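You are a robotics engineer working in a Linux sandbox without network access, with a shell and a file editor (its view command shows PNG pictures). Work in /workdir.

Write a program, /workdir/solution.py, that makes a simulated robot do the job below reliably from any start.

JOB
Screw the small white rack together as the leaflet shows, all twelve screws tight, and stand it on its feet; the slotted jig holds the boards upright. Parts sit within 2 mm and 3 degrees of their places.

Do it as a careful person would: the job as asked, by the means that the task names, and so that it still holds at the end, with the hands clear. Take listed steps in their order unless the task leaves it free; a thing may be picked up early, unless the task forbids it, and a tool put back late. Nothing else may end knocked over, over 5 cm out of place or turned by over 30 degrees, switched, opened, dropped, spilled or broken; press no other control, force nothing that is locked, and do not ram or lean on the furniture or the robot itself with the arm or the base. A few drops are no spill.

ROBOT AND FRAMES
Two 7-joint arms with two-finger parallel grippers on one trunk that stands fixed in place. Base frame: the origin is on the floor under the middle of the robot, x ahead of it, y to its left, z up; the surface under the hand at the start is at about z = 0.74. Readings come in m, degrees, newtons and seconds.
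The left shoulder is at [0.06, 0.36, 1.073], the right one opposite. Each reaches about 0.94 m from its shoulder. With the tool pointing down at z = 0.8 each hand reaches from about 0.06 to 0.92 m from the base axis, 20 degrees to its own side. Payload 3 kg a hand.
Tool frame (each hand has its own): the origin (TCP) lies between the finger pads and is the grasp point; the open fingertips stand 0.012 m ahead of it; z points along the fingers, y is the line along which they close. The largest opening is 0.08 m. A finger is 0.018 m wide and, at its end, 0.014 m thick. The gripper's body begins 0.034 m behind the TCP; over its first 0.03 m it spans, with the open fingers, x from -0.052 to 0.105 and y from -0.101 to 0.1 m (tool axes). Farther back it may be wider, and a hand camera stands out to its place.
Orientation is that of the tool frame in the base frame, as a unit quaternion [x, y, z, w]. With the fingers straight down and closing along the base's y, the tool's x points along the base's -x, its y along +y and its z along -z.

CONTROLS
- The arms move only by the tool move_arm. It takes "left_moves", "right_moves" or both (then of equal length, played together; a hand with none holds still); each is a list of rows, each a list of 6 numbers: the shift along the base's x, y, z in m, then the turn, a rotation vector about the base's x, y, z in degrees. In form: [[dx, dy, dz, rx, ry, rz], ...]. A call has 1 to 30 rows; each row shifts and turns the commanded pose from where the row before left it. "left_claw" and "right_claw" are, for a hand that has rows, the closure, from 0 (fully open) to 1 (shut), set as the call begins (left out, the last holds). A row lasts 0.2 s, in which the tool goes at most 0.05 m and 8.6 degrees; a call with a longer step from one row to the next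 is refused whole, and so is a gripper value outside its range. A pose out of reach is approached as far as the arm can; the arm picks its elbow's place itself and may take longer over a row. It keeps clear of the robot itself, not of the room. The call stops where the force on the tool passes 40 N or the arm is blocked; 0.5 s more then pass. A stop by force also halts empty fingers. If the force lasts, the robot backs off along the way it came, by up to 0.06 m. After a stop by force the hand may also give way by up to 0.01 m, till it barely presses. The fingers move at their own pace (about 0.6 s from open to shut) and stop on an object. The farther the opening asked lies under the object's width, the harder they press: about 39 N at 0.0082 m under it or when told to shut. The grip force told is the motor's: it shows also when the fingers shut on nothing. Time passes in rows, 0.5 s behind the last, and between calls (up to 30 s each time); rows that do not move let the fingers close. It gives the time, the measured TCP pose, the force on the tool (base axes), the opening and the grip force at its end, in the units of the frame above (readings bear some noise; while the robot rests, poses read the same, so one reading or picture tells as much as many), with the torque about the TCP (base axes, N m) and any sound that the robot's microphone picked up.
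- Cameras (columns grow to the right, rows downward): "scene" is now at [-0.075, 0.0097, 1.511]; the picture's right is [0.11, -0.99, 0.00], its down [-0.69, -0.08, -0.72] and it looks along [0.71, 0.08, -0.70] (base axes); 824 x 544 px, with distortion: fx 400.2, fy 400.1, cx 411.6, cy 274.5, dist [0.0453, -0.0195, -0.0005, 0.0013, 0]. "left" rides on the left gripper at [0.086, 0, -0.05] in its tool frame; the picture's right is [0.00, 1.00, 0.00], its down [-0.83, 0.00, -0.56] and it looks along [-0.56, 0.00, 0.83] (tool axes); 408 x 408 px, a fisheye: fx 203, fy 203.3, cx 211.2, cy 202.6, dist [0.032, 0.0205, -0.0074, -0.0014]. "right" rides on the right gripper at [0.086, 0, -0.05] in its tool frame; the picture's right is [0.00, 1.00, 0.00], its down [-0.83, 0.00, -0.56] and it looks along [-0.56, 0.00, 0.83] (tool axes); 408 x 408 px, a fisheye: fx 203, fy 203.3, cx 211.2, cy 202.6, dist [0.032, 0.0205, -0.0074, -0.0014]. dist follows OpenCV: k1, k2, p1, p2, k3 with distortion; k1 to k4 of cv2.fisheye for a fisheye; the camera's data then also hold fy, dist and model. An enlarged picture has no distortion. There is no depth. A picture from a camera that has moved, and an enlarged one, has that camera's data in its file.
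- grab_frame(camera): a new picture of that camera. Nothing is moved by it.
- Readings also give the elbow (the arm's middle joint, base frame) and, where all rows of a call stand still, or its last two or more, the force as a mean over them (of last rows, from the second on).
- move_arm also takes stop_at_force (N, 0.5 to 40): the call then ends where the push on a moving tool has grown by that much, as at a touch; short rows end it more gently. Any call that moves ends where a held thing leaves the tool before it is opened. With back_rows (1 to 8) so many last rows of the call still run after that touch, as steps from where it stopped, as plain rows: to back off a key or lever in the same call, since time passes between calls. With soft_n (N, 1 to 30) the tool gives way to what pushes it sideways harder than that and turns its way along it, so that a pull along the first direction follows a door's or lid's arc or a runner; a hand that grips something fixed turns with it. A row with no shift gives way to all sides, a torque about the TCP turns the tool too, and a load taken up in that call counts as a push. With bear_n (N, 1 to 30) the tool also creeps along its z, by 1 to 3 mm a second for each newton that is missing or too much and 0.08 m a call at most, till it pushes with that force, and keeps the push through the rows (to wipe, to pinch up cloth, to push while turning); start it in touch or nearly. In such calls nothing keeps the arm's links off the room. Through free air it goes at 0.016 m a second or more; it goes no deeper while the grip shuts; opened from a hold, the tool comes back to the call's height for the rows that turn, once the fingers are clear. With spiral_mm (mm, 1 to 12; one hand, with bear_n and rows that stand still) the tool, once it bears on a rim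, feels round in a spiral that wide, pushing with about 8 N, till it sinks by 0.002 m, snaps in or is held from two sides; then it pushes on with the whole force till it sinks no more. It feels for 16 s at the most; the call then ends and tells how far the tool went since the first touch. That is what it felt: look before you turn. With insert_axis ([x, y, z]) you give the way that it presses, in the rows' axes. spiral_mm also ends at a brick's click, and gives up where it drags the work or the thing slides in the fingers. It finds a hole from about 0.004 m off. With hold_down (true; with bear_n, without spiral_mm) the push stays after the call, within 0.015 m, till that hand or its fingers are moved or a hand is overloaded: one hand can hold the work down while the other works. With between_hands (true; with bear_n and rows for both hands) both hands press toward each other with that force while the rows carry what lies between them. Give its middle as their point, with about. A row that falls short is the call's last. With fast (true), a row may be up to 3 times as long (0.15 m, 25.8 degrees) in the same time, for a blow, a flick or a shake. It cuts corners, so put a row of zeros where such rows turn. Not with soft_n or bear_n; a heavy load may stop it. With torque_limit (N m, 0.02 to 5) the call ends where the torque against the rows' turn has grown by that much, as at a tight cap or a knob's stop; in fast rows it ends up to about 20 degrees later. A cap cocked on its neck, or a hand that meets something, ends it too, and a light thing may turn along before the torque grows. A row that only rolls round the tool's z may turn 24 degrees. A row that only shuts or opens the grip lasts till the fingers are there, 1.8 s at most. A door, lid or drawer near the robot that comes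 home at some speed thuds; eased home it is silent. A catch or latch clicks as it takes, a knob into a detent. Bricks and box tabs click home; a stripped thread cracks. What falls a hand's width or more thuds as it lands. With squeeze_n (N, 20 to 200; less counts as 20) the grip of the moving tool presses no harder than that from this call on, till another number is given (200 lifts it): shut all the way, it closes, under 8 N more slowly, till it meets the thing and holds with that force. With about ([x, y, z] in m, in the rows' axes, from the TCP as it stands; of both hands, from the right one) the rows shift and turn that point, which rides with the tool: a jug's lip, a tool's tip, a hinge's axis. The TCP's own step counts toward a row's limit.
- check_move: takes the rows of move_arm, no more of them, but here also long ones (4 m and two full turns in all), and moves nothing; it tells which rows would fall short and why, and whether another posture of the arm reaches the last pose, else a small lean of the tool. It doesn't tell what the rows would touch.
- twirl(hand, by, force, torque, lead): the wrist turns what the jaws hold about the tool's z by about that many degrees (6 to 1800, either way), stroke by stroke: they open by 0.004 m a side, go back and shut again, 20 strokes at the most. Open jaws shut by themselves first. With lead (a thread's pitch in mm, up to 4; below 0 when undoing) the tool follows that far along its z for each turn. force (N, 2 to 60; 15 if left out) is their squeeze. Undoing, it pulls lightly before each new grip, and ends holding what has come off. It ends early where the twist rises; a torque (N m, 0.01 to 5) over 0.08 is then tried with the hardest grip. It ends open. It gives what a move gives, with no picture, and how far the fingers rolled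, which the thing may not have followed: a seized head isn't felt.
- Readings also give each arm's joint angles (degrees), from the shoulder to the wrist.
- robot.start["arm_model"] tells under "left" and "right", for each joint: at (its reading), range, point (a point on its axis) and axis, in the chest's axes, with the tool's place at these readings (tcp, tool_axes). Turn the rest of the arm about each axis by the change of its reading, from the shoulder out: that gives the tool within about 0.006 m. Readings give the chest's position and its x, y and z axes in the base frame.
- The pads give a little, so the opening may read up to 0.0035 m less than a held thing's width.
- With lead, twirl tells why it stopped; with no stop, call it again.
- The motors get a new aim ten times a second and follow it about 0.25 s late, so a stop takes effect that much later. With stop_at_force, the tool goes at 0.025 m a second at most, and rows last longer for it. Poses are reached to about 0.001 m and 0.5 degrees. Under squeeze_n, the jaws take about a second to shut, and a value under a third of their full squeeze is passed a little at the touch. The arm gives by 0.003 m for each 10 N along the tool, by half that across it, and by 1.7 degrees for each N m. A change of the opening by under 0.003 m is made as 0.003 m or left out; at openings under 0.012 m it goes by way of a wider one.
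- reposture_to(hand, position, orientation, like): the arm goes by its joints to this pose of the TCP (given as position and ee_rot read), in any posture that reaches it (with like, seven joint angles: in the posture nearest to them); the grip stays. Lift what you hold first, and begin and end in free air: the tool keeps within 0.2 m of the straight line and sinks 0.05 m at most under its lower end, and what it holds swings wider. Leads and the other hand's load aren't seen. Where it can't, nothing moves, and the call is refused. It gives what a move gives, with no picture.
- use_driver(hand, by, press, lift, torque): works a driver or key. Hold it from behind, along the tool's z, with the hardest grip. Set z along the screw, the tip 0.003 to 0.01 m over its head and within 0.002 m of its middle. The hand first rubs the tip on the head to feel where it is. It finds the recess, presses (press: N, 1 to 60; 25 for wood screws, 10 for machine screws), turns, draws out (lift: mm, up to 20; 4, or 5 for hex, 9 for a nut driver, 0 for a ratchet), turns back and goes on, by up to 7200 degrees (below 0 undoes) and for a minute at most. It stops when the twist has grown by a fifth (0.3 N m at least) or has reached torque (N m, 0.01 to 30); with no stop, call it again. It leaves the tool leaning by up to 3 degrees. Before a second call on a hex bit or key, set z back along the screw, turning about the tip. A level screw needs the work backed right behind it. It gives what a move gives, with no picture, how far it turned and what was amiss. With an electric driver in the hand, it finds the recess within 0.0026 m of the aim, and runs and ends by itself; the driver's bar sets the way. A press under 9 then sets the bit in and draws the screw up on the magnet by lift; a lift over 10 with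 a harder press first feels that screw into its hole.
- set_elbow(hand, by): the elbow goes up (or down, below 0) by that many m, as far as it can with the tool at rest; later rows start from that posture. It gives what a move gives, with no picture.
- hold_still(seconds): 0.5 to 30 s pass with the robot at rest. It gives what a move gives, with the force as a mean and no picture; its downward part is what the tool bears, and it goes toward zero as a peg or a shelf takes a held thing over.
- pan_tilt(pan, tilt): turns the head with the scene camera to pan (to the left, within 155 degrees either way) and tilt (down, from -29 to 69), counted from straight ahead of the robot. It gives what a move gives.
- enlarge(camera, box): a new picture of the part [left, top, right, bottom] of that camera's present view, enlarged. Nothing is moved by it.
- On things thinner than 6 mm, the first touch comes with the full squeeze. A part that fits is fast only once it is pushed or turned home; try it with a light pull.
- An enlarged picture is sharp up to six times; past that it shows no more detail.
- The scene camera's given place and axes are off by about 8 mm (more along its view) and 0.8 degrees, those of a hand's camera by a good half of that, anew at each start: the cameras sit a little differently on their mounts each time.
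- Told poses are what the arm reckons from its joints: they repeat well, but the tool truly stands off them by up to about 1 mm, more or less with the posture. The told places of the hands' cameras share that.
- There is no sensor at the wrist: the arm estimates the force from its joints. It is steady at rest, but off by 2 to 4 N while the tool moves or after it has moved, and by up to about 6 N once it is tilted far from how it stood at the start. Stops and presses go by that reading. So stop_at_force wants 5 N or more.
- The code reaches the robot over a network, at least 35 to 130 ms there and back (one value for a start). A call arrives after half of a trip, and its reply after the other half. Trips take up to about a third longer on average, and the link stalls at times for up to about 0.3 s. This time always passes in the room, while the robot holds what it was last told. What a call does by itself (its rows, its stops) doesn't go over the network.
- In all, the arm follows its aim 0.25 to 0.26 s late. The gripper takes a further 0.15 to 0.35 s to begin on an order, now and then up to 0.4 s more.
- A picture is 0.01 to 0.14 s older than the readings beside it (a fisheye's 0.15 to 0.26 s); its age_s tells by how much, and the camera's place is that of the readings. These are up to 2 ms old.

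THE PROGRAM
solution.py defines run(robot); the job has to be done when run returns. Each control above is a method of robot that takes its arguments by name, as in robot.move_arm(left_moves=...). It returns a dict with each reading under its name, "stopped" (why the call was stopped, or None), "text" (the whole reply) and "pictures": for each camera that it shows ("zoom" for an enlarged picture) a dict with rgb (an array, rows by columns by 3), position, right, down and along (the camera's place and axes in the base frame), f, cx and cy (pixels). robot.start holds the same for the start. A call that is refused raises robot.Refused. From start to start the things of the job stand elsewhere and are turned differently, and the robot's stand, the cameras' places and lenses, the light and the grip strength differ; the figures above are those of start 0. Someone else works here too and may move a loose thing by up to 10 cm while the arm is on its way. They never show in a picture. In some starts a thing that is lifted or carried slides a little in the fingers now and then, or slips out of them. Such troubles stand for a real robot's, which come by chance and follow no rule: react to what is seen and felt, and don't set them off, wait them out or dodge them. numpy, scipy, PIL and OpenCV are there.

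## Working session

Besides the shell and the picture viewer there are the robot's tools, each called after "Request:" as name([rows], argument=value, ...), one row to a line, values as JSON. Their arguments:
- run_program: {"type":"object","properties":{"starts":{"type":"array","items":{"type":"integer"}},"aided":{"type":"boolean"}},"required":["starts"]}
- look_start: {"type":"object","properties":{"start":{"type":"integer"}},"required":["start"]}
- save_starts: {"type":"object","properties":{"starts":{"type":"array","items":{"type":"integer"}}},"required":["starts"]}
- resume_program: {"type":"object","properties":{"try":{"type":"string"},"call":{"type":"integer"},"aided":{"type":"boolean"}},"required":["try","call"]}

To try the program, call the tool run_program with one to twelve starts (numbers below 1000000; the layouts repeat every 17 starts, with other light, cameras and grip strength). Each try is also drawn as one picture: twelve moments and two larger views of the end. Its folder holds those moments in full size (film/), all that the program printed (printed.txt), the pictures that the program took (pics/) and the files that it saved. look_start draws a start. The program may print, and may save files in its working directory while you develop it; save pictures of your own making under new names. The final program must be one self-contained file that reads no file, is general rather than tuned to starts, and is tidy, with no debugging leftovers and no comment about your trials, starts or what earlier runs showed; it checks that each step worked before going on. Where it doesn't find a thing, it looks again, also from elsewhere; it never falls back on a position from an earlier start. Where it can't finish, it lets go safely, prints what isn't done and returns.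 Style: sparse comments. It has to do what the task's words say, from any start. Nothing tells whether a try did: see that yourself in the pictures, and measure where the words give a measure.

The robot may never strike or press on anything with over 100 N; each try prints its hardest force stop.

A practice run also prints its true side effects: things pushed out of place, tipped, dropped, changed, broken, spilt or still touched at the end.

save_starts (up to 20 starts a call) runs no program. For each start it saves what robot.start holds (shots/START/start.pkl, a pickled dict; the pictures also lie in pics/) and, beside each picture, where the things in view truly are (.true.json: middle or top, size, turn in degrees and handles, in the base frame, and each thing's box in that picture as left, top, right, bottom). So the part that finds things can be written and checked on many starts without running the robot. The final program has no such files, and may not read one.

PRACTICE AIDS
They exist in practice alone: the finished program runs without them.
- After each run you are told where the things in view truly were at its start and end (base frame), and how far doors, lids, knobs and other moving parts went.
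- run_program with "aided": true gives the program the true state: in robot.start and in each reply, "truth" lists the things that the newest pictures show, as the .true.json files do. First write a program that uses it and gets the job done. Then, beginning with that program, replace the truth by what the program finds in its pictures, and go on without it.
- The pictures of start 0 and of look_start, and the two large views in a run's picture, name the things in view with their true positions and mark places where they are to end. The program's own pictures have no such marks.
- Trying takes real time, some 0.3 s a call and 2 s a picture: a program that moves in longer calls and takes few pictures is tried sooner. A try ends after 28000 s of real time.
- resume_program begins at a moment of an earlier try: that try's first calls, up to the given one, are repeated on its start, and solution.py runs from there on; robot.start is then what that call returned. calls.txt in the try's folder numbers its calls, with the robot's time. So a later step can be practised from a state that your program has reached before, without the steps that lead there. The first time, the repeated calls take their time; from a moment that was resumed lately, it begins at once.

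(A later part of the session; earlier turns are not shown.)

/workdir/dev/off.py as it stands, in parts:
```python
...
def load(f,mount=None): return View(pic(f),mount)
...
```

Request:
run_program(starts=[68,69,70,71,72,73,74,75,76,77,78,79], aided=true)

```text
start 68: the program ran to its end; ended at 2616 s after 1780 calls; force stops 0; side effects: none; picture: runs/051_start68/film.png
truly, at the start (base frame, m): small ladder frame middle [0.645, 0.1, 0.747], turned -90.0 degrees; small shelf board middle [0.732, 0.559, 0.795], turned 3.0 degrees; small shelf board middle [0.735, 0.509, 0.795], turned 3.0 degrees; small shelf board middle [0.738, 0.459, 0.795], turned 3.0 degrees; small ladder frame middle [0.725, 0.346, 0.765], turned 174.0 degrees; electric cross screwdriver middle [0.822, -0.156, 0.901], turned -90.0 degrees; cross screwdriver middle [0.824, -0.245, 0.843], turned -90.0 degrees; way bar (green end pushed in: it drives in; red: o middle [0.817, -0.156, 0.85], slid to 0.005 (shut -0.005, open 0.005); screw holder middle [0.73, -0.2, 0.775], turned -90.0 degrees; shelf board insert middle [0.74, 0.434, 0.755], turned -87.0 degrees
truly, at the end (base frame, m): small ladder frame middle [0.623, 0.005, 0.895], turned 172.0 degrees; small shelf board middle [0.623, 0.097, 0.975], turned 90.0 degrees; small shelf board middle [0.623, 0.097, 0.875], turned 90.0 degrees; small shelf board middle [0.623, 0.097, 0.775], turned 90.0 degrees; small ladder frame middle [0.623, 0.189, 0.895], turned 8.0 degrees; black screw middle [0.595, 0.013, 0.975], turned 0.0 degrees; desk fan speed dial middle [0.3, -0.695, 0.997], turned to 0.0 degrees (shut 0.0, open 120.0); desk fan middle [0.3, -0.765, 1.149], turned -180.0 degrees
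truly, parts that move: way bar (green end pushed in: it drives in; red: o slides from -5 (shut) to 5 (open) mm: 5 at the start, 5 to 5 on the way, 5 at the end; desk fan speed dial turns from 0 (shut) to 120 (open) degrees: 0 at the start, 0 to 0 on the way, 0 at the end; electric cross screwdriver shaft turns from 0 (shut) to 360 (open) degrees: -0.1 at the start, -32821.2 to -0.1 on the way, -32821.2 at the end
DONE

start 69: the program ran to its end; ended at 2135 s after 1518 calls; force stops 1, the hardest at 40 N; side effects: none; picture: runs/051_start69/film.png
truly, at the start (base frame, m): small ladder frame middle [0.645, 0.0, 0.747], turned -90.0 degrees; small shelf board middle [0.75, 0.464, 0.795], turned -4.0 degrees; small shelf board middle [0.746, 0.415, 0.795], turned -4.0 degrees; small shelf board middle [0.743, 0.365, 0.795], turned -4.0 degrees; small ladder frame middle [0.735, 0.258, 0.765], turned -4.0 degrees; black screw middle [0.646, -0.18, 0.743], turned 124.0 degrees; black screw middle [0.73, -0.198, 0.746], turned 111.0 degrees; black screw middle [0.697, -0.19, 0.743], turned -104.0 degrees; electric cross screwdriver middle [0.822, -0.256, 0.901], turned -90.0 degrees; cross screwdriver middle [0.824, -0.345, 0.843], turned -90.0 degrees; screw holder middle [0.73, -0.3, 0.775], turned -90.0 degrees; way bar (green end pushed in: it drives in; red: o middle [0.817, -0.256, 0.85], slid to 0.005 (shut -0.005, open 0.005); shelf board insert middle [0.741, 0.34, 0.755], turned -94.0 degrees; slotted jig middle [0.787, 0.015, 0.76], turned -91.0 degrees; electric cross screwdriver shaft middle [0.823, -0.255, 0.797], turned to -0.1 degrees (shut 0.0, open 360.0)
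truly, at the end (base frame, m): small ladder frame middle [0.623, -0.095, 0.895], turned 89.0 degrees; small shelf board middle [0.623, -0.003, 0.975], turned 90.0 degrees; small shelf board middle [0.623, -0.003, 0.875], turned 90.0 degrees; small shelf board middle [0.623, -0.004, 0.775], turned 90.0 degrees; small ladder frame middle [0.623, 0.089, 0.895], turned 92.0 degrees; black screw middle [0.595, -0.087, 0.875], turned -1.0 degrees; black screw middle [0.651, -0.088, 0.775], turned -180.0 degrees; black screw middle [0.651, 0.081, 0.975], turned 179.0 degrees; desk fan middle [0.3, -0.865, 1.149], turned -180.0 degrees
truly, parts that move: way bar (green end pushed in: it drives in; red: o slides from -5 (shut) to 5 (open) mm: 5 at the start, 5 to 5 on the way, 5 at the end; electric cross screwdriver shaft turns from 0 (shut) to 360 (open) degrees: -0.1 at the start, -32785.5 to -0.1 on the way, -32784.2 at the end
DONE

start 70: the program ran to its end; ended at 1863 s after 1305 calls; force stops 1, the hardest at 40 N; side effects: none; picture: runs/051_start70/film.png
truly, at the start (base frame, m): small ladder frame middle [0.695, 0.1, 0.747], turned -90.0 degrees; small shelf board middle [0.804, 0.564, 0.795], turned -6.0 degrees; small shelf board middle [0.799, 0.514, 0.795], turned -6.0 degrees; small shelf board middle [0.793, 0.464, 0.795], turned -6.0 degrees; small ladder frame middle [0.782, 0.358, 0.765], turned -6.0 degrees; cross screwdriver middle [0.874, -0.245, 0.843], turned -90.0 degrees; electric cross screwdriver middle [0.872, -0.156, 0.901], turned -90.0 degrees; way bar (green end pushed in: it drives in; red: o middle [0.867, -0.156, 0.85], slid to 0.005 (shut -0.005, open 0.005); screw holder middle [0.78, -0.2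, 0.775], turned -90.0 degrees; slotted jig middle [0.851, 0.105, 0.76], turned -87.0 degrees; shelf board insert middle [0.79, 0.44, 0.755], turned -96.0 degrees
truly, at the end (base frame, m): small ladder frame middle [0.673, 0.004, 0.895], turned 91.0 degrees; small shelf board middle [0.673, 0.096, 0.975], turned 90.0 degrees; small shelf board middle [0.673, 0.096, 0.875], turned 90.0 degrees; small shelf board middle [0.673, 0.095, 0.775], turned 90.0 degrees; small ladder frame middle [0.674, 0.188, 0.895], turned 77.0 degrees; desk fan middle [0.35, -0.765, 1.149], turned -180.0 degrees; top white chest drawer middle [0.15, -0.695, 0.81], slid to 0.0 (shut 0.0, open 0.343)
truly, parts that move: way bar (green end pushed in: it drives in; red: o slides from -5 (shut) to 5 (open) mm: 5 at the start, 5 to 5 on the way, 5 at the end; top white chest drawer slides from 0 (shut) to 343 (open) mm: 0 at the start, 0 to 0 on the way, 0 at the end; electric cross screwdriver shaft turns from 0 (shut) to 360 (open) degrees: -0.1 at the start, -32943.1 to -0.1 on the way, -32943.1 at the end
DONE

start 71: the program ran to its end; ended at 1792 s after 1214 calls; force stops 0; side effects: none; picture: runs/051_start71/film.png
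truly, at the start (base frame, m): small ladder frame middle [0.645, -0.05, 0.747], turned -90.0 degrees; small shelf board middle [0.717, 0.403, 0.795], turned 0.0 degrees; small shelf board middle [0.717, 0.353, 0.795], turned 0.0 degrees; small shelf board middle [0.717, 0.303, 0.795], turned 0.0 degrees; small ladder frame middle [0.716, 0.196, 0.765], turned 0.0 degrees; electric cross screwdriver middle [0.822, -0.306, 0.901], turned -90.0 degrees; screw holder middle [0.73, -0.35, 0.775], turned -90.0 degrees; cross screwdriver middle [0.824, -0.395, 0.843], turned -90.0 degrees; way bar (green end pushed in: it drives in; red: o middle [0.817, -0.306, 0.85], slid to 0.005 (shut -0.005, open 0.005)
truly, at the end (base frame, m): 
truly, parts that move: way bar (green end pushed in: it drives in; red: o slides from -5 (shut) to 5 (open) mm: 5 at the start, 5 to 5 on the way, 5 at the end; electric cross screwdriver shaft turns from 0 (shut) to 360 (open) degrees: -0.1 at the start, -16328.1 to -0.1 on the way, -16328.1 at the end
Traceback (most recent call last):
  File "solution.py", line 2588, in go
    j.persist(step,tries=tries)
    ~~~~~~~~~^^^^^^^^^^^^^^^^^^
  File "solution.py", line 1165, in persist
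    return step(*arguments)
  File "solution.py", line 2363, in screw_frame
    self.persist(self.drive, index, tries=6)
    ~~~~~~~~~~~~^^^^^^^^^^^^^^^^^^^^^^^^^^^^
  File "solution.py", line 1168, in persist
    raise Failure(trouble) from None
<run_path>.Failure: the fingers missed the driver (opening 47.2 mm)

start 72: the program ran to its end; ended at 1754 s after 1228 calls; force stops 0; side effects: none; picture: runs/051_start72/film.png
truly, at the start (base frame, m): small ladder frame middle [0.695, 0.0, 0.747], turned -90.0 degrees; small shelf board middle [0.802, 0.468, 0.795], turned -3.0 degrees; small shelf board middle [0.799, 0.418, 0.795], turned -3.0 degrees; small shelf board middle [0.796, 0.368, 0.795], turned -3.0 degrees; small ladder frame middle [0.79, 0.261, 0.765], turned -3.0 degrees; black screw middle [0.635, -0.403, 0.743], turned 162.0 degrees; black screw middle [0.674, -0.187, 0.743], turned 173.0 degrees; black screw middle [0.73, -0.188, 0.743], turned -42.0 degrees; electric cross screwdriver middle [0.872, -0.256, 0.901], turned -90.0 degrees; cross screwdriver middle [0.874, -0.345, 0.843], turned -90.0 degrees; way bar (green end pushed in: it drives in; red: o middle [0.867, -0.256, 0.85], slid to 0.005 (shut -0.005, open 0.005); screw holder middle [0.78, -0.3, 0.775], turned -90.0 degrees; electric cross screwdriver shaft middle [0.873, -0.255, 0.797], turned to -0.1 degrees (shut 0.0, open 360.0); shelf board insert middle [0.795, 0.343, 0.755], turned -93.0 degrees; slotted jig middle [0.843, 0.027, 0.76], turned -89.0 degrees
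truly, at the end (base frame, m): small ladder frame middle [0.674, -0.087, 0.895], turned 88.0 degrees; small shelf board middle [0.674, 0.005, 0.975], turned 90.0 degrees; small shelf board middle [0.674, 0.005, 0.875], turned 90.0 degrees; small shelf board middle [0.674, 0.005, 0.775], turned 90.0 degrees; small ladder frame middle [0.673, 0.097, 0.895], turned 104.0 degrees; black screw middle [0.701, 0.089, 0.975], turned -180.0 degrees; black screw middle [0.646, -0.079, 0.775], turned -180.0 degrees; black screw middle [0.702, -0.079, 0.975], turned -180.0 degrees; desk fan middle [0.35, -0.865, 1.149], turned -180.0 degrees
truly, parts that move: way bar (green end pushed in: it drives in; red: o slides from -5 (shut) to 5 (open) mm: 5 at the start, 5 to 5 on the way, 5 at the end; electric cross screwdriver shaft turns from 0 (shut) to 360 (open) degrees: -0.1 at the start, -32957.1 to -0.1 on the way, -32957.1 at the end
DONE

start 73: the program ran to its end; ended at 2987 s after 2066 calls; force stops 0; side effects: dr power is still touched; picture: runs/051_start73/film.png
truly, at the start (base frame, m): small ladder frame middle [0.695, 0.05, 0.747], turned -90.0 degrees; small shelf board middle [0.782, 0.514, 0.795], turned -2.0 degrees; small shelf board middle [0.78, 0.464, 0.795], turned -2.0 degrees; small shelf board middle [0.778, 0.414, 0.795], turned -2.0 degrees; small ladder frame middle [0.774, 0.307, 0.765], turned -2.0 degrees; electric cross screwdriver middle [0.872, -0.206, 0.901], turned -90.0 degrees; cross screwdriver middle [0.874, -0.295, 0.843], turned -90.0 degrees; screw holder middle [0.78, -0.25, 0.775], turned -90.0 degrees; way bar (green end pushed in: it drives in; red: o middle [0.867, -0.206, 0.85], slid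 to 0.005 (shut -0.005, open 0.005)
truly, at the end (base frame, m): small ladder frame middle [0.662, 0.051, 0.747], turned -92.0 degrees; small shelf board middle [0.659, -0.029, 0.839], turned 87.0 degrees; small shelf board middle [0.662, 0.071, 0.839], turned -82.0 degrees; small shelf board middle [0.665, 0.171, 0.839], turned 91.0 degrees; small ladder frame middle [0.663, 0.052, 0.931], turned -91.0 degrees; black screw middle [0.69, -0.028, 0.939], turned 35.0 degrees; black screw middle [0.637, 0.172, 0.923], turned 133.0 degrees; black screw middle [0.634, -0.028, 0.939], turned -19.0 degrees; black screw middle [0.636, 0.072, 0.937], turned -117.0 degrees; black screw middle [0.691, 0.072, 0.939], turned 35.0 degrees; electric cross screwdriver middle [0.664, 0.008, 1.12], turned -68.0 degrees; way bar (green end pushed in: it drives in; red: o middle [0.658, 0.006, 1.07], slid to 0.005 (shut -0.005, open 0.005); electric cross screwdriver shaft middle [0.662, 0.007, 1.017], turned to -82048.5 degrees (shut 0.0, open 360.0); slotted jig middle [0.846, 0.041, 0.76], turned -89.0 degrees
truly, parts that move: way bar (green end pushed in: it drives in; red: o slides from -5 (shut) to 5 (open) mm: 5 at the start, 5 to 5 on the way, 5 at the end; electric cross screwdriver shaft turns from 0 (shut) to 360 (open) degrees: -0.1 at the start, -82048.5 to -0.1 on the way, -82048.5 at the end
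Traceback (most recent call last):
  File "solution.py", line 2588, in go
    j.persist(step,tries=tries)
    ~~~~~~~~~^^^^^^^^^^^^^^^^^^
  File "solution.py", line 1165, in persist
    return step(*arguments)
  File "solution.py", line 2363, in screw_frame
    self.persist(self.drive, index, tries=6)
    ~~~~~~~~~~~~^^^^^^^^^^^^^^^^^^^^^^^^^^^^
  File "solution.py", line 1168, in persist
    raise Failure(trouble) from None
<run_path>.Failure: the screw does not go home

start 74: the program ran to its end; ended at 2177 s after 1624 calls; force stops 1, the hardest at 40 N; side effects: none; picture: runs/051_start74/film.png
truly, at the start (base frame, m): small ladder frame middle [0.672, 0.048, 0.747], turned -90.0 degrees; small shelf board middle [0.767, 0.519, 0.795], turned 4.0 degrees; small shelf board middle [0.771, 0.47, 0.795], turned 4.0 degrees; small shelf board middle [0.774, 0.42, 0.795], turned 4.0 degrees; small ladder frame middle [0.781, 0.313, 0.765], turned 4.0 degrees; black screw middle [0.627, -0.35, 0.743], turned 177.0 degrees; slotted jig middle [0.851, 0.052, 0.76], turned -86.0 degrees; electric cross screwdriver middle [0.872, -0.206, 0.901], turned -90.0 degrees; cross screwdriver middle [0.874, -0.295, 0.843], turned -90.0 degrees; screw holder middle [0.78, -0.25, 0.775], turned -90.0 degrees; way bar (green end pushed in: it drives in; red: o middle [0.867, -0.206, 0.85], slid to 0.005 (shut -0.005, open 0.005)
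truly, at the end (base frame, m): small ladder frame middle [0.672, -0.041, 0.895], turned 180.0 degrees; small shelf board middle [0.672, 0.051, 0.975], turned 90.0 degrees; small shelf board middle [0.672, 0.051, 0.875], turned 90.0 degrees; small shelf board middle [0.672, 0.051, 0.775], turned 90.0 degrees; small ladder frame middle [0.673, 0.143, 0.895], turned 1.0 degrees; black screw middle [0.644, 0.135, 0.775], turned 180.0 degrees; desk fan speed dial middle [0.35, -0.745, 0.997], turned to 0.0 degrees (shut 0.0, open 120.0); desk fan middle [0.35, -0.815, 1.149], turned -180.0 degrees
truly, parts that move: way bar (green end pushed in: it drives in; red: o slides from -5 (shut) to 5 (open) mm: 5 at the start, 5 to 5 on the way, 5 at the end; desk fan speed dial turns from 0 (shut) to 120 (open) degrees: 0 at the start, 0 to 0 on the way, 0 at the end; electric cross screwdriver shaft turns from 0 (shut) to 360 (open) degrees: -0.1 at the start, -44348.1 to -0.1 on the way, -44348.1 at the end
DONE

start 75: the program ran to its end; ended at 2674 s after 1868 calls; force stops 0; side effects: dr wood8 on the floor; picture: runs/051_start75/film.png
truly, at the start (base frame, m): small ladder frame middle [0.722, 0.014, 0.747], turned 79.0 degrees; small shelf board middle [0.842, 0.465, 0.795], turned -2.0 degrees; small shelf board middle [0.84, 0.415, 0.795], turned -2.0 degrees; small shelf board middle [0.838, 0.365, 0.795], turned -2.0 degrees; small ladder frame middle [0.876, 0.261, 0.765], turned -177.0 degrees; black screw middle [0.681, -0.185, 0.743], turned -136.0 degrees; shelf board insert middle [0.838, 0.34, 0.755], turned -92.0 degrees; slotted jig middle [0.89, 0.005, 0.76], turned -89.0 degrees
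truly, at the end (base frame, m): small ladder frame middle [0.709, 0.004, 0.747], turned -90.0 degrees; small shelf board middle [0.709, -0.076, 0.839], turned 90.0 degrees; small shelf board middle [0.709, 0.024, 0.839], turned 90.0 degrees; small shelf board middle [0.709, 0.124, 0.839], turned 90.0 degrees; small ladder frame middle [0.709, 0.004, 0.931], turned -90.0 degrees; black screw middle [0.738, -0.076, 0.937], turned 1.0 degrees; black screw middle [0.681, 0.124, 0.936], turned -40.0 degrees; black screw middle [0.681, 0.023, 0.755], turned 84.0 degrees; black screw middle [0.737, 0.024, 0.936], turned -6.0 degrees; slotted jig middle [0.884, 0.007, 0.76], turned -90.0 degrees; electric cross screwdriver middle [0.923, -0.252, 0.901], turned -91.0 degrees; shelf board insert middle [0.83, 0.327, 0.755], turned -90.0 degrees
truly, parts that move: way bar (green end pushed in: it drives in; red: o slides from -5 (shut) to 5 (open) mm: 5 at the start, 5 to 5 on the way, 5 at the end; electric cross screwdriver shaft turns from 0 (shut) to 360 (open) degrees: -0.1 at the start, -17132.1 to -0.1 on the way, -17132.1 at the end
Traceback (most recent call last):
  File "solution.py", line 2588, in go
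    j.persist(step,tries=tries)
    ~~~~~~~~~^^^^^^^^^^^^^^^^^^
  File "solution.py", line 1165, in persist
    return step(*arguments)
  File "solution.py", line 2360, in screw_frame
    self.persist(self.set_screw, index, tries=8)
    ~~~~~~~~~~~~^^^^^^^^^^^^^^^^^^^^^^^^^^^^^^^^
  File "solution.py", line 1168, in persist
    raise Failure(trouble) from None
<run_path>.Failure: no screw is within reach

start 76: the program ran to its end; ended at 2049 s after 1506 calls; force stops 0; side effects: dr power is still touched; picture: runs/051_start76/film.png
truly, at the start (base frame, m): small ladder frame middle [0.637, -0.01, 0.747], turned 86.0 degrees; small shelf board middle [0.735, 0.438, 0.795], turned -1.0 degrees; small shelf board middle [0.734, 0.388, 0.795], turned -1.0 degrees; small shelf board middle [0.733, 0.338, 0.795], turned -1.0 degrees; small ladder frame middle [0.731, 0.231, 0.765], turned -1.0 degrees; black screw middle [0.557, -0.261, 0.743], turned 163.0 degrees; black screw middle [0.61, -0.189, 0.743], turned 159.0 degrees; black screw middle [0.586, -0.408, 0.743], turned 67.0 degrees; slotted jig middle [0.804, 0.009, 0.76], turned -86.0 degrees; screw holder middle [0.73, -0.3, 0.775], turned -90.0 degrees; electric cross screwdriver middle [0.822, -0.256, 0.901], turned -90.0 degrees; shelf board insert middle [0.732, 0.313, 0.755], turned -91.0 degrees; cross screwdriver middle [0.824, -0.345, 0.843], turned -90.0 degrees; way bar (green end pushed in: it drives in; red: o middle [0.817, -0.256, 0.85], slid to 0.005 (shut -0.005, open 0.005); electric cross screwdriver shaft middle [0.823, -0.255, 0.797], turned to -0.1 degrees (shut 0.0, open 360.0)
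truly, at the end (base frame, m): small ladder frame middle [0.617, -0.019, 0.747], turned -98.0 degrees; small shelf board middle [0.606, -0.098, 0.839], turned 82.0 degrees; small shelf board middle [0.62, 0.001, 0.839], turned 81.0 degrees; small shelf board middle [0.633, 0.1, 0.839], turned 82.0 degrees; small ladder frame middle [0.557, 0.104, 0.823], turned -143.0 degrees; black screw middle [0.53, 0.05, 0.763], turned -83.0 degrees; black screw middle [0.522, 0.102, 0.746], turned -57.0 degrees; black screw middle [0.576, 0.084, 0.845], turned -55.0 degrees; black screw middle [0.661, 0.096, 0.755], turned 149.0 degrees; black screw middle [0.57, 0.137, 0.826], turned -73.0 degrees; black screw middle [0.634, -0.102, 0.755], turned 133.0 degrees; electric cross screwdriver middle [0.557, 0.077, 1.27], turned -70.0 degrees; way bar (green end pushed in: it drives in; red: o middle [0.553, 0.075, 1.22], slid to 0.005 (shut -0.005, open 0.005); electric cross screwdriver shaft middle [0.559, 0.077, 1.166], turned to -43215.3 degrees (shut 0.0, open 360.0)
truly, parts that move: way bar (green end pushed in: it drives in; red: o slides from -5 (shut) to 5 (open) mm: 5 at the start, 5 to 5 on the way, 5 at the end; electric cross screwdriver shaft turns from 0 (shut) to 360 (open) degrees: -0.1 at the start, -43215.3 to -0.1 on the way, -43215.3 at the end
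Traceback (most recent call last):
  File "solution.py", line 2588, in go
    j.persist(step,tries=tries)
    ~~~~~~~~~^^^^^^^^^^^^^^^^^^
  File "solution.py", line 1165, in persist
    return step(*arguments)
  File "solution.py", line 2363, in screw_frame
    self.persist(self.drive, index, tries=6)
    ~~~~~~~~~~~~^^^^^^^^^^^^^^^^^^^^^^^^^^^^
  File "solution.py", line 1168, in persist
    raise Failure(trouble) from None
<run_path>.Failure: cannot find the second frame again

start 77: the program ran to its end; ended at 1779 s after 1263 calls; force stops 0; side effects: none; picture: runs/051_start77/film.png
truly, at the start (base frame, m): small ladder frame middle [0.664, 0.064, 0.747], turned 93.0 degrees; small shelf board middle [0.79, 0.51, 0.795], turned 0.0 degrees; small shelf board middle [0.79, 0.46, 0.795], turned 0.0 degrees; small shelf board middle [0.79, 0.41, 0.795], turned 0.0 degrees; small ladder frame middle [0.79, 0.303, 0.765], turned 0.0 degrees; electric cross screwdriver middle [0.872, -0.206, 0.901], turned -90.0 degrees; cross screwdriver middle [0.874, -0.295, 0.843], turned -90.0 degrees; screw holder middle [0.78, -0.25, 0.775], turned -90.0 degrees; way bar (green end pushed in: it drives in; red: o middle [0.867, -0.206, 0.85], slid to 0.005 (shut -0.005, open 0.005)
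truly, at the end (base frame, m): small ladder frame middle [0.671, -0.039, 0.895], turned 91.0 degrees; small shelf board middle [0.671, 0.053, 0.975], turned 90.0 degrees; small shelf board middle [0.671, 0.053, 0.875], turned 90.0 degrees; small shelf board middle [0.671, 0.053, 0.775], turned 90.0 degrees; small ladder frame middle [0.671, 0.145, 0.895], turned 52.0 degrees; desk fan speed dial middle [0.35, -0.745, 0.997], turned to 0.0 degrees (shut 0.0, open 120.0); desk fan middle [0.35, -0.815, 1.149], turned -180.0 degrees
truly, parts that move: way bar (green end pushed in: it drives in; red: o slides from -5 (shut) to 5 (open) mm: 5 at the start, 5 to 5 on the way, 5 at the end; electric cross screwdriver shaft turns from 0 (shut) to 360 (open) degrees: -0.1 at the start, -32850.9 to -0.1 on the way, -32850.9 at the end; desk fan speed dial turns from 0 (shut) to 120 (open) degrees: 0 at the start, 0 to 0 on the way, 0 at the end
DONE

start 78: the program ran to its end; ended at 1794 s after 1300 calls; force stops 0; side effects: none; picture: runs/051_start78/film.png
truly, at the start (base frame, m): small ladder frame middle [0.645, 0.0, 0.747], turned -90.0 degrees; small shelf board middle [0.712, 0.47, 0.795], turned 0.0 degrees; small shelf board middle [0.712, 0.42, 0.795], turned 0.0 degrees; small shelf board middle [0.712, 0.37, 0.795], turned 0.0 degrees; small ladder frame middle [0.713, 0.263, 0.765], turned 0.0 degrees; black screw middle [0.765, -0.413, 0.743], turned -64.0 degrees; black screw middle [0.589, -0.195, 0.743], turned -160.0 degrees; black screw middle [0.664, -0.181, 0.743], turned -3.0 degrees; black screw middle [0.623, -0.187, 0.743], turned -175.0 degrees; black screw middle [0.766, -0.361, 0.751], turned 174.0 degrees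; shelf board insert middle [0.712, 0.345, 0.755], turned -90.0 degrees; electric cross screwdriver middle [0.822, -0.256, 0.901], turned -90.0 degrees; slotted jig middle [0.803, -0.024, 0.76], turned -95.0 degrees; cross screwdriver middle [0.824, -0.345, 0.843], turned -90.0 degrees; screw holder middle [0.73, -0.3, 0.775], turned -90.0 degrees; way bar (green end pushed in: it drives in; red: o middle [0.817, -0.256, 0.85], slid to 0.005 (shut -0.005, open 0.005)
truly, at the end (base frame, m): small ladder frame middle [0.625, -0.085, 0.895], turned 91.0 degrees; small shelf board middle [0.625, 0.007, 0.975], turned 90.0 degrees; small shelf board middle [0.625, 0.007, 0.875], turned 90.0 degrees; small shelf board middle [0.625, 0.007, 0.775], turned 90.0 degrees; small ladder frame middle [0.625, 0.099, 0.895], turned 38.0 degrees; black screw middle [0.596, 0.091, 0.775], turned 180.0 degrees; black screw middle [0.652, -0.077, 0.775], turned -180.0 degrees; black screw middle [0.597, -0.076, 0.975], turned -180.0 degrees; black screw middle [0.597, 0.091, 0.875], turned 3.0 degrees; black screw middle [0.652, 0.091, 0.775], turned -180.0 degrees; desk fan speed dial middle [0.3, -0.795, 0.997], turned to 0.0 degrees (shut 0.0, open 120.0); desk fan middle [0.3, -0.865, 1.149], turned -180.0 degrees
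truly, parts that move: way bar (green end pushed in: it drives in; red: o slides from -5 (shut) to 5 (open) mm: 5 at the start, 5 to 5 on the way, 5 at the end; desk fan speed dial turns from 0 (shut) to 120 (open) degrees: 0 at the start, 0 to 0 on the way, 0 at the end; electric cross screwdriver shaft turns from 0 (shut) to 360 (open) degrees: -0.1 at the start, -32820.5 to -0.1 on the way, -32820.5 at the end
DONE

start 79: the program ran to its end; ended at 2937 s after 1983 calls; force stops 0; side effects: none; picture: runs/051_start79/film.png
truly, at the start (base frame, m): small ladder frame middle [0.695, 0.0, 0.747], turned -90.0 degrees; small shelf board middle [0.793, 0.453, 0.795], turned -2.0 degrees; small shelf board middle [0.791, 0.403, 0.795], turned -2.0 degrees; small shelf board middle [0.79, 0.353, 0.795], turned -2.0 degrees; small ladder frame middle [0.752, 0.241, 0.764], turned 10.0 degrees; black screw middle [0.637, -0.194, 0.743], turned -97.0 degrees; shelf board insert middle [0.789, 0.328, 0.755], turned -92.0 degrees; electric cross screwdriver middle [0.872, -0.256, 0.901], turned -90.0 degrees; screw holder middle [0.78, -0.3, 0.775], turned -90.0 degrees; way bar (green end pushed in: it drives in; red: o middle [0.867, -0.256, 0.85], slid to 0.005 (shut -0.005, open 0.005); cross screwdriver middle [0.874, -0.345, 0.843], turned -90.0 degrees; slotted jig middle [0.855, -0.002, 0.76], turned -94.0 degrees; electric cross screwdriver shaft middle [0.873, -0.255, 0.797], turned to -0.1 degrees (shut 0.0, open 360.0)
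truly, at the end (base frame, m): small ladder frame middle [0.674, -0.094, 0.895], turned 91.0 degrees; small shelf board middle [0.674, -0.002, 0.975], turned 90.0 degrees; small shelf board middle [0.674, -0.002, 0.875], turned 90.0 degrees; small shelf board middle [0.674, -0.002, 0.775], turned 90.0 degrees; small ladder frame middle [0.675, 0.09, 0.895], turned 76.0 degrees; black screw middle [0.702, -0.086, 0.775], turned 180.0 degrees; desk fan speed dial middle [0.35, -0.795, 0.997], turned to 0.0 degrees (shut 0.0, open 120.0); desk fan middle [0.35, -0.865, 1.149], turned -180.0 degrees
truly, parts that move: way bar (green end pushed in: it drives in; red: o slides from -5 (shut) to 5 (open) mm: 5 at the start, 5 to 5 on the way, 5 at the end; electric cross screwdriver shaft turns from 0 (shut) to 360 (open) degrees: -0.1 at the start, -37644.3 to -0.1 on the way, -37643.2 at the end; desk fan speed dial turns from 0 (shut) to 120 (open) degrees: 0 at the start, 0 to 0 on the way, 0 at the end
DONE
```

```bash
cd /workdir; for s in 68 69 70 71 72 73 74 75 76 77 78 79; do echo "== $s"; grep -E "trying again" runs/051_start$s/notes.txt | cut -c1-150; done; grep STEP runs/051_start72/notes.txt
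```

```text
== 68
 563.6 #405 the first frame slipped from the left hand; trying again
 771.1 #590 the screw has rolled; trying again
1019.8 #769 the hole is not where it was; trying again
1329.2 #995 the fingers missed the screw; trying again
1431.3 #1056 the fingers missed the screw; trying again
1705.5 #1213 the fingers missed the screw; trying again
1810.1 #1269 the screw is not where it was; trying again
1881.0 #1307 the fingers missed the screw; trying again
1948.6 #1344 the fingers missed the screw; trying again
== 69
 285.0 #202 the fingers missed the screw; trying again
 394.0 #271 the fingers missed the screw; trying again
 440.5 #300 the screw has rolled; trying again
 443.9 #303 the screw has rolled; trying again
 447.4 #306 the screw has rolled; trying again
 450.7 #309 the screw has rolled; trying again
 461.7 #318 the fingers missed the screw; trying again
 950.1 #677 the screw has rolled; trying again
1563.7 #1117 the screw slipped from the right hand; trying again
1953.5 #1385 the hole is not where it was; trying again
== 70
 860.6 #573 the screw has rolled; trying again
1339.8 #931 the screw has rolled; trying again
== 71
1709.0 #1159 the fingers missed the driver (opening 47.2 mm); trying again
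1726.3 #1170 the fingers missed the driver (opening 47.2 mm); trying again
1742.2 #1181 the fingers missed the driver (opening 47.2 mm); trying again
1758.6 #1192 the fingers missed the driver (opening 47.2 mm); trying again
1775.1 #1203 the fingers missed the driver (opening 46.9 mm); trying again
== 72
 607.5 #437 the screw has rolled; trying again
 710.5 #513 the screw has rolled; trying again
 746.6 #540 the screw has rolled; trying again
 783.6 #566 the screw has rolled; trying again
1161.4 #835 the screw has rolled; trying again
== 73
 356.1 #239 the fingers missed the screw; trying again
 408.9 #274 the fingers missed the screw; trying again
1490.6 #1043 the screw does not go home; trying again
2096.5 #1484 the screw slipped from the right hand; trying again
2157.1 #1520 the fingers missed the screw; trying again
2217.7 #1552 stopped in row 5 (right hand): the force on the tool changed by as much as was asked; the commanded pose now lies on the row's line, as f
2293.2 #1590 the fingers missed the screw; trying again
2813.8 #1919 the screw does not go home; trying again
2842.0 #1941 the screw does not go home; trying again
2884.7 #1977 the screw does not go home; trying again
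2915.7 #2002 the screw does not go home; trying again
2956.3 #2041 the bit does not find the recess; trying again
== 74
 158.4 #131 the screw is not where it was; trying again
 196.1 #159 the screw has rolled; trying again
 198.7 #161 the screw has rolled; trying again
 207.6 #168 there is no room for the screw on the holder; trying again
 371.1 #264 the screw slipped from the right hand; trying again
 495.5 #345 the fingers missed the screw; trying again
 708.2 #477 the fingers missed the screw; trying again
 793.6 #542 the board slipped from the left hand; trying again
1947.3 #1446 the hole is not where it was; trying again
1980.5 #1475 the screw does not go home; trying again
== 75
 736.7 #523 the screw has rolled; trying again
 906.0 #648 the bit does not find the recess; trying again
1560.5 #1141 the fingers missed the screw; trying again
1800.0 #1287 the screw is not where it was; trying again
1858.1 #1327 the fingers missed the screw; trying again
2033.9 #1435 the fingers missed the screw; trying again
2069.4 #1465 stopped in row 1 (right hand): the held thing left the tool; the commanded pose is now the measured one; trying again
2198.8 #1565 no screw is within reach; trying again
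2355.9 #1665 no screw is within reach; trying again
2515.4 #1767 no screw is within reach; trying again
== 76
 820.3 #585 the screw has rolled; trying again
 911.1 #647 the fingers missed the driver (opening 47.2 mm); trying again
 925.5 #657 the fingers missed the driver (opening 47.2 mm); trying again
 942.7 #668 the fingers missed the driver (opening 46.4 mm); trying again
 957.4 #678 the fingers missed the driver (opening 44.8 mm); trying again
1109.3 #797 the bit does not find the recess; trying again
1681.5 #1182 the screw is not where it was; trying again
1925.2 #1358 the screw does not go home; trying again
1952.1 #1382 the hole is not where it was; trying again
1978.0 #1415 cannot find the second frame again; trying again
2000.5 #1445 cannot find the second frame again; trying again
2024.5 #1476 cannot find the second frame again; trying again
== 77
1385.5 #988 stopped in row 5 (right hand): the force on the tool changed by as much as was asked; the commanded pose now lies on the row's line, as fa
== 78
1247.9 #914 the screw has rolled; trying again
1680.4 #1219 the hole is not where it was; trying again
== 79
  70.1 #57 the views of the frame disagree; trying again
 284.7 #200 the fingers missed the screw; trying again
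 347.1 #237 the fingers missed the screw; trying again
 405.3 #273 the fingers missed the screw; trying again
 725.3 #465 the fingers missed the screw; trying again
 782.2 #500 the fingers missed the screw; trying again
 909.9 #570 the fingers missed the screw; trying again
1682.0 #1152 the second frame slipped from the left hand; trying again
1922.9 #1341 the fingers missed the screw; trying again
1978.6 #1378 the fingers missed the screw; trying again
2040.2 #1415 the fingers missed the screw; trying again
2532.8 #1700 the fingers missed the screw; trying again
   0.0 #0 STEP 0 find the parts cpu 1 wall 05:31:01
  82.5 #66 STEP 1 find the parts cpu 8 wall 05:32:31
  82.5 #68 STEP 2 clear the work place cpu 13 wall 05:32:45
 120.5 #103 STEP 3 clear the work place cpu 14 wall 05:33:32
 393.6 #251 STEP 4 fetch the jig cpu 69 wall 05:41:29
 431.7 #279 STEP 5 lay out the screws cpu 71 wall 05:42:10
 431.7 #279 STEP 6 stand the boards in the jig cpu 71 wall 05:42:10
 549.7 #375 STEP 7 lay the first frame on them cpu 75 wall 05:45:00
 599.9 #433 STEP 8 screw it down cpu 77 wall 05:46:29
1046.2 #759 STEP 9 turn the rack over and put the jig back cpu 85 wall 06:05:18
1094.9 #781 STEP 10 lay the second frame on the boards cpu 85 wall 06:07:02
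1153.6 #831 STEP 11 screw that down cpu 88 wall 06:08:10
1713.0 #1204 STEP 12 stand the rack on its feet cpu 104 wall 06:30:36
1747.0 #1222 STEP 13 see that it stands cpu 104 wall 06:31:45
```

```bash
cd /workdir; cat /tmp/n.sh /tmp/v.py /tmp/e1.py /tmp/e2.py; python3 /tmp/e1.py 051
```

```text
#!/bin/bash
# n.sh RUN from-call to-call [width]
awk -v a=$2 -v b=$3 '{n=substr($2,2)+0; if(n>=a&&n<=b)print}' /workdir/runs/$1/notes.txt | grep -v " elbow " | sed 's/np.float64//g; s/stopped in row \([0-9]*\).*as was asked[^[]*/STOP\1 /' | cut -c1-${4:-170}
exec(open('/workdir/dev/off.py').read())
run=glob.glob(f'/workdir/runs/{sys.argv[1]}')[0]; ns=list(map(int,sys.argv[2].split(','))); word=sys.argv[3] if len(sys.argv)>3 else None
L=pickle.load(open(f'{run}/log.pkl','rb')); fs=sorted(glob.glob(f'{run}/pics/*zoom.png'),key=lambda f:int(os.path.basename(f).split('_')[0]))[-len(L):]
ims=[]
for l,f in zip(L,fs):
    if l['n'] in ns:
        im=cv2.imread(f); im=cv2.resize(im,(int(400*im.shape[1]/im.shape[0]),400),interpolation=cv2.INTER_AREA); cv2.putText(im,str(l['n']),(5,20),0,0.7,(0,255,255),2); ims.append(im)
        if word: print(l['n'],[(t['centre'],t.get('yaw'),t.get('tilt')) for t in l['truth'] or [] if any(w in t['name'] for w in word.split(',')) and 'size' in t])
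tile(ims,3)
import pickle,glob,sys,numpy as np,re
# shifts of the top frame during the screw steps
for run in sorted(glob.glob(f'/workdir/runs/{sys.argv[1]}_*')):
    L=pickle.load(open(f'{run}/log.pkl','rb')); out=[]; last=None
    for l in L:
        if l['tag'] not in('s8','s11'): last=None; continue
        T=[t for t in l['truth'] or [] if 'ladder' in t['name'] and 'size' in t and t['centre'][2]>0.9]
        if not T: continue
        c=np.r_[np.array(T[0]['centre'][:2])*1e3,T[0]['yaw']]
        if last is None: last=(c,l['n'])
        if abs(c-last[0]).max()>1.5: out.append(f"{l['tag']} #{last[1]}-{l['n']} {(c-last[0]).round().astype(int).tolist()}"); last=(c,l['n'])
        else: last=(last[0],l['n'])
    print(run[-11:],' | '.join(out))
exec(open('/workdir/dev/off.py').read())
run=glob.glob('/workdir/runs/'+sys.argv[1])[0]
L=pickle.load(open(f'{run}/log.pkl','rb'))
for n in map(int,sys.argv[2].split(',')):
    for l in L:
        if l['n']==n: print(n,l['cam'],[(t['centre'],t['tilt']) for t in l['truth'] if t['name']=='black screw' and 'size' in t and (t['centre'][2]>float(sys.argv[3]))])
051_start68 s8 #672-682 [3, 0, -2] | s11 #1628-1644 [-2, 0, -1]
051_start69 s11 #1365-1373 [-4, 1, -2]
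051_start70 s11 #1152-1178 [-2, 0, 0]
051_start71 
051_start72 s11 #1083-1092 [-2, 1, -1]
051_start73 s8 #990-994 [0, 2, 0] | s8 #996-1001 [1, -2, 0] | s8 #1003-1008 [-1, 2, 1] | s8 #1024-1029 [1, 0, -2] | s8 #1045-1048 [1, -2, 0] | s8 #1048-1051 [0, 2, 0] | s8 #1057-1067 [1, -2, -1] | s11 #1864-1889 [-3, 0, -1]
051_start74 s8 #920-929 [2, 0, -1] | s11 #1399-1409 [-1, 1, -2]
051_start75 
051_start76 s11 #1137-1148 [4, 3, -2] | s11 #1286-1290 [-1, 3, 0] | s11 #1327-1331 [-3, -1, -2] | s11 #1340-1345 [1, 4, 0]
051_start77 
051_start78 s11 #1145-1167 [-3, 1, -2]
051_start79 s11 #1839-1848 [-2, 1, -2]
```

```bash
cd /workdir; ls -l --time-style=full-iso runs/051_*/film.png runs/051_*/notes.txt | awk '{print $7,$9}'; for s in 68 69 70 71 72 73 74 75 76 77 78 79; do grep STEP runs/051_start$s/notes.txt | tail -1; done; /tmp/n.sh 051_start71 1120 1175; /tmp/n.sh 051_start76 620 700
```

```text
00:00:00.000000000 runs/051_start68/film.png
07:01:30.396708118 runs/051_start68/notes.txt
00:00:00.000000000 runs/051_start69/film.png
06:44:05.065658860 runs/051_start69/notes.txt
00:00:00.000000000 runs/051_start70/film.png
06:38:34.322165444 runs/051_start70/notes.txt
00:00:00.000000000 runs/051_start71/film.png
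06:25:34.360293299 runs/051_start71/notes.txt
00:00:00.000000000 runs/051_start72/film.png
06:31:52.386039727 runs/051_start72/notes.txt
00:00:00.000000000 runs/051_start73/film.png
07:20:07.436431352 runs/051_start73/notes.txt
00:00:00.000000000 runs/051_start74/film.png
06:55:12.675155561 runs/051_start74/notes.txt
00:00:00.000000000 runs/051_start75/film.png
06:55:25.756368857 runs/051_start75/notes.txt
00:00:00.000000000 runs/051_start76/film.png
06:46:05.860345242 runs/051_start76/notes.txt
00:00:00.000000000 runs/051_start77/film.png
06:35:45.799568387 runs/051_start77/notes.txt
00:00:00.000000000 runs/051_start78/film.png
06:34:51.990678510 runs/051_start78/notes.txt
00:00:00.000000000 runs/051_start79/film.png
07:09:25.850298969 runs/051_start79/notes.txt
2608.9 #1774 STEP 13 see that it stands cpu 626 wall 07:01:23
2127.7 #1512 STEP 13 see that it stands cpu 262 wall 06:43:57
1856.4 #1299 STEP 13 see that it stands cpu 217 wall 06:38:27
1284.7 #883 STEP 11 screw that down cpu 204 wall 06:15:36
1747.0 #1222 STEP 13 see that it stands cpu 104 wall 06:31:45
1885.1 #1341 STEP 11 screw that down cpu 260 wall 06:37:35
2170.6 #1618 STEP 13 see that it stands cpu 263 wall 06:55:05
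1314.7 #980 STEP 11 screw that down cpu 109 wall 06:19:11
1376.1 #997 STEP 11 screw that down cpu 155 wall 06:17:28
1772.1 #1257 STEP 13 see that it stands cpu 135 wall 06:35:38
1787.0 #1294 STEP 13 see that it stands cpu 126 wall 06:34:45
2928.8 #1977 STEP 13 see that it stands cpu 628 wall 07:09:19
1655.6 #1122 spot 1.0 [-1.4535  1.8516  0.    ] 10
1655.6 #1122 laid
1655.6 #1122 cost True 0.0 [-0.08   0.014  0.032]
1655.6 #1122 pinch [[1.0, 0.0, 8.0], [-29.0, 0.0, 10.0]] 10
1657.5 #1124 spot 1.0 [-0.0872 -0.0565  0.    ] 0
1662.6 #1128 down [-0.5317  0.1316  0.5894]
1665.2 #1130 width 0.0063
1674.8 #1135 pivoted [  0.9  23.2   2.9 145.3  11.6 -13.5  -8.5]
1681.2 #1140 hole [-1.4759  2.5802 -0.6466] [-1.429   0.4453 -2.2507]
1681.2 #1140 in hand 1.0 [-0.2821  1.2772  0.0567] [16.3431  3.872   0.2205]
1686.3 #1145 in 13.05014049081743 0.013
1696.0 #1151 edges holder 207 0.83 [ 0.7297 -0.3486  0.7387] [0.   0.   0.27]
1696.0 #1151 holes holder 4 1.0 [ 0.7302 -0.3486  0.7387] [0.   0.   0.28]
1709.0 #1159 the fingers missed the driver (opening 47.2 mm); trying again
1711.8 #1162 edges holder 210 0.84 [ 0.7299 -0.3485  0.7387] [0.   0.   0.36]
1711.8 #1162 holes holder 4 1.0 [ 0.7303 -0.3484  0.7387] [0.   0.   0.35]
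1726.3 #1170 the fingers missed the driver (opening 47.2 mm); trying again
1729.0 #1173 edges holder 213 0.86 [ 0.7298 -0.3481  0.7387] [0.   0.   0.32]
1729.0 #1173 holes holder 0 0.0 [ 0.7298 -0.3481  0.7387] [0.   0.   0.32]
 877.9 #624 pivoted [ 12.4  24.1   0.8 143.3  27.6 -13.2 -14.9]
 883.4 #628 hole [-1.9436 -0.0008 -0.69  ] [-1.1967  0.3527 -1.7651]
 883.4 #628 in hand 1.0 [-0.1366  0.8122 -0.7724] [-1.2851 -2.7445  0.0055]
 886.9 #632 in 12.792387983424192 0.013
 897.9 #639 edges holder 207 0.84 [ 0.7299 -0.3     0.7381] [ 0.    0.   -0.09]
 897.9 #639 holes holder 0 0.0 [ 0.7299 -0.3     0.7381] [ 0.    0.   -0.09]
 911.1 #647 the fingers missed the driver (opening 47.2 mm); trying again
 913.8 #650 edges holder 210 0.86 [ 0.7294 -0.3001  0.7381] [ 0.    0.   -0.07]
 913.8 #650 holes holder 0 0.0 [ 0.7294 -0.3001  0.7381] [ 0.    0.   -0.07]
 925.5 #657 the fingers missed the driver (opening 47.2 mm); trying again
 929.0 #660 edges holder 208 0.86 [ 0.7295 -0.2999  0.7381] [ 0.    0.   -0.08]
 929.0 #660 holes holder 0 0.0 [ 0.7295 -0.2999  0.7381] [ 0.    0.   -0.08]
 942.7 #668 the fingers missed the driver (opening 46.4 mm); trying again
 945.4 #671 edges holder 216 0.88 [ 0.7298 -0.3001  0.7381] [ 0.    0.   -0.08]
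 945.4 #671 holes holder 0 0.0 [ 0.7298 -0.3001  0.7381] [ 0.    0.   -0.08]
 957.4 #678 the fingers missed the driver (opening 44.8 mm); trying again
 960.1 #681 edges holder 206 0.85 [ 0.7298 -0.3004  0.7381] [ 0.   0.  -0.1]
 960.1 #681 holes holder 0 0.0 [ 0.7298 -0.3004  0.7381] [ 0.   0.  -0.1]
 976.2 #690 bit [ 1.1148  0.5766 -0.    ]
 982.6 #694 bit [-1.0583  0.0288  2.15  ]
 985.6 #698 stud 0 [-2.0669 -0.5244  0.    ] [ 0.0906 -1.0682 12.381 ]
```

```bash
cd /workdir; cat > /tmp/d1.py <<'E'
exec(open('/workdir/dev/off.py').read())
for run in sys.argv[1:]:
    L=pickle.load(open(f'runs/{run}/log.pkl','rb')); last=None
    for l in L:
        T=[t for t in l['truth'] or [] if t['name']=='electric cross screwdriver' and 'size' in t]
        if T and T[0]['centre'][2]<0.905:
            c=(T[0]['centre'],T[0]['yaw'],T[0]['tilt'])
            if c!=last: print(run,l['n'],c); last=c
E
python3 /tmp/d1.py 051_start71 051_start76; python3 /tmp/v.py 051_start71 1151,1157,1162,1168,1173,1179; grep -n "" runs/051_start71/calls.txt | sed -n 1150,1162p | cut -c1-400
```

```text
051_start71 9 ([0.822, -0.306, 0.901], -90.0, 1)
051_start71 245 ([0.821, -0.304, 0.901], -90.0, 1)
051_start71 285 ([0.821, -0.303, 0.901], -90.0, 1)
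051_start71 317 ([0.821, -0.305, 0.901], -89.0, 1)
051_start71 532 ([0.821, -0.304, 0.901], -89.0, 1)
051_start71 579 ([0.821, -0.303, 0.901], -89.0, 1)
051_start71 826 ([0.822, -0.303, 0.901], -90.0, 1)
051_start71 938 ([0.822, -0.302, 0.901], -90.0, 1)
051_start71 990 ([0.822, -0.302, 0.901], -90.0, 2)
051_start71 1005 ([0.821, -0.302, 0.901], -90.0, 2)
051_start76 9 ([0.822, -0.256, 0.901], -90.0, 1)
051_start76 145 ([0.822, -0.256, 0.901], -90.0, 0)
051_start76 167 ([0.822, -0.256, 0.901], -90.0, 1)
051_start76 181 ([0.822, -0.255, 0.901], -90.0, 0)
051_start76 238 ([0.821, -0.255, 0.901], -76.0, 1)
051_start76 298 ([0.821, -0.254, 0.901], -76.0, 1)
051_start76 315 ([0.822, -0.254, 0.901], -76.0, 1)
051_start76 494 ([0.822, -0.253, 0.901], -76.0, 1)
051_start76 650 ([0.822, -0.254, 0.901], -77.0, 1)
051_start76 660 ([0.822, -0.255, 0.901], -78.0, 1)
051_start76 671 ([0.821, -0.255, 0.901], -80.0, 1)
051_start76 681 ([0.821, -0.255, 0.901], -82.0, 1)
051_start76 892 ([0.821, -0.254, 0.901], -90.0, 1)
051_start76 1065 ([0.821, -0.251, 0.901], -90.0, 2)
051_start76 1106 ([0.821, -0.25, 0.901], -90.0, 2)
051_start76 1148 ([0.821, -0.251, 0.901], -90.0, 2)
1150:1150 1696.0 s move_arm
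1151:1151 1696.1 s enlarge
1152:1152 1697.6 s move_arm
1153:1153 1700.6 s move_arm
1154:1154 1700.7 s enlarge
1155:1155 1701.9 s move_arm
1156:1156 1703.8 s move_arm
1157:1157 1705.4 s move_arm
1158:1158 1707.4 s move_arm
1159:1159 1709.0 s move_arm
1160:1160 1709.9 s set_elbow
1161:1161 1711.8 s move_arm
1162:1162 1711.9 s enlarge
```

View /tmp/a.png

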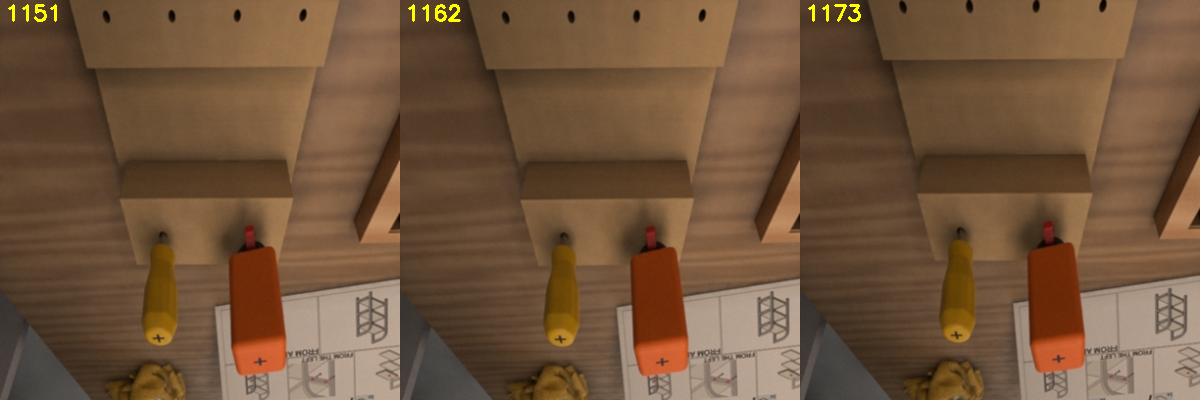

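```bash
cd /workdir; python3 /tmp/v.py 051_start71 1154,1165,1176,1187,1198,1209 "electric cross screwdriver,way bar,screw holder"; cp /tmp/a.png /tmp/b.png; python3 /tmp/v.py 051_start76 639,642,653,674,681,684 "electric cross screwdriver,way bar"; python3 -c "
import cv2,numpy as np
a=cv2.imread('/tmp/b.png');b=cv2.imread('/tmp/a.png');cv2.imwrite('/tmp/a.png',np.vstack([a,b]))"; ls runs/051_start71/film
```

```text
1154 []
1165 []
1176 []
1187 []
1198 []
1209 []
639 [([0.822, -0.253, 0.901], -76.0, 1)]
642 [([0.822, -0.253, 0.901], -76.0, 1)]
653 [([0.822, -0.254, 0.901], -77.0, 1)]
674 [([0.821, -0.255, 0.901], -80.0, 1)]
681 [([0.821, -0.255, 0.901], -82.0, 1)]
684 [([0.821, -0.255, 0.901], -82.0, 1)]
00_0s.png
01_42s.png
02_77s.png
03_126s.png
04_253s.png
05_423s.png
06_618s.png
07_851s.png
08_1049s.png
09_1293s.png
10_1510s.png
11_1792s.png
```

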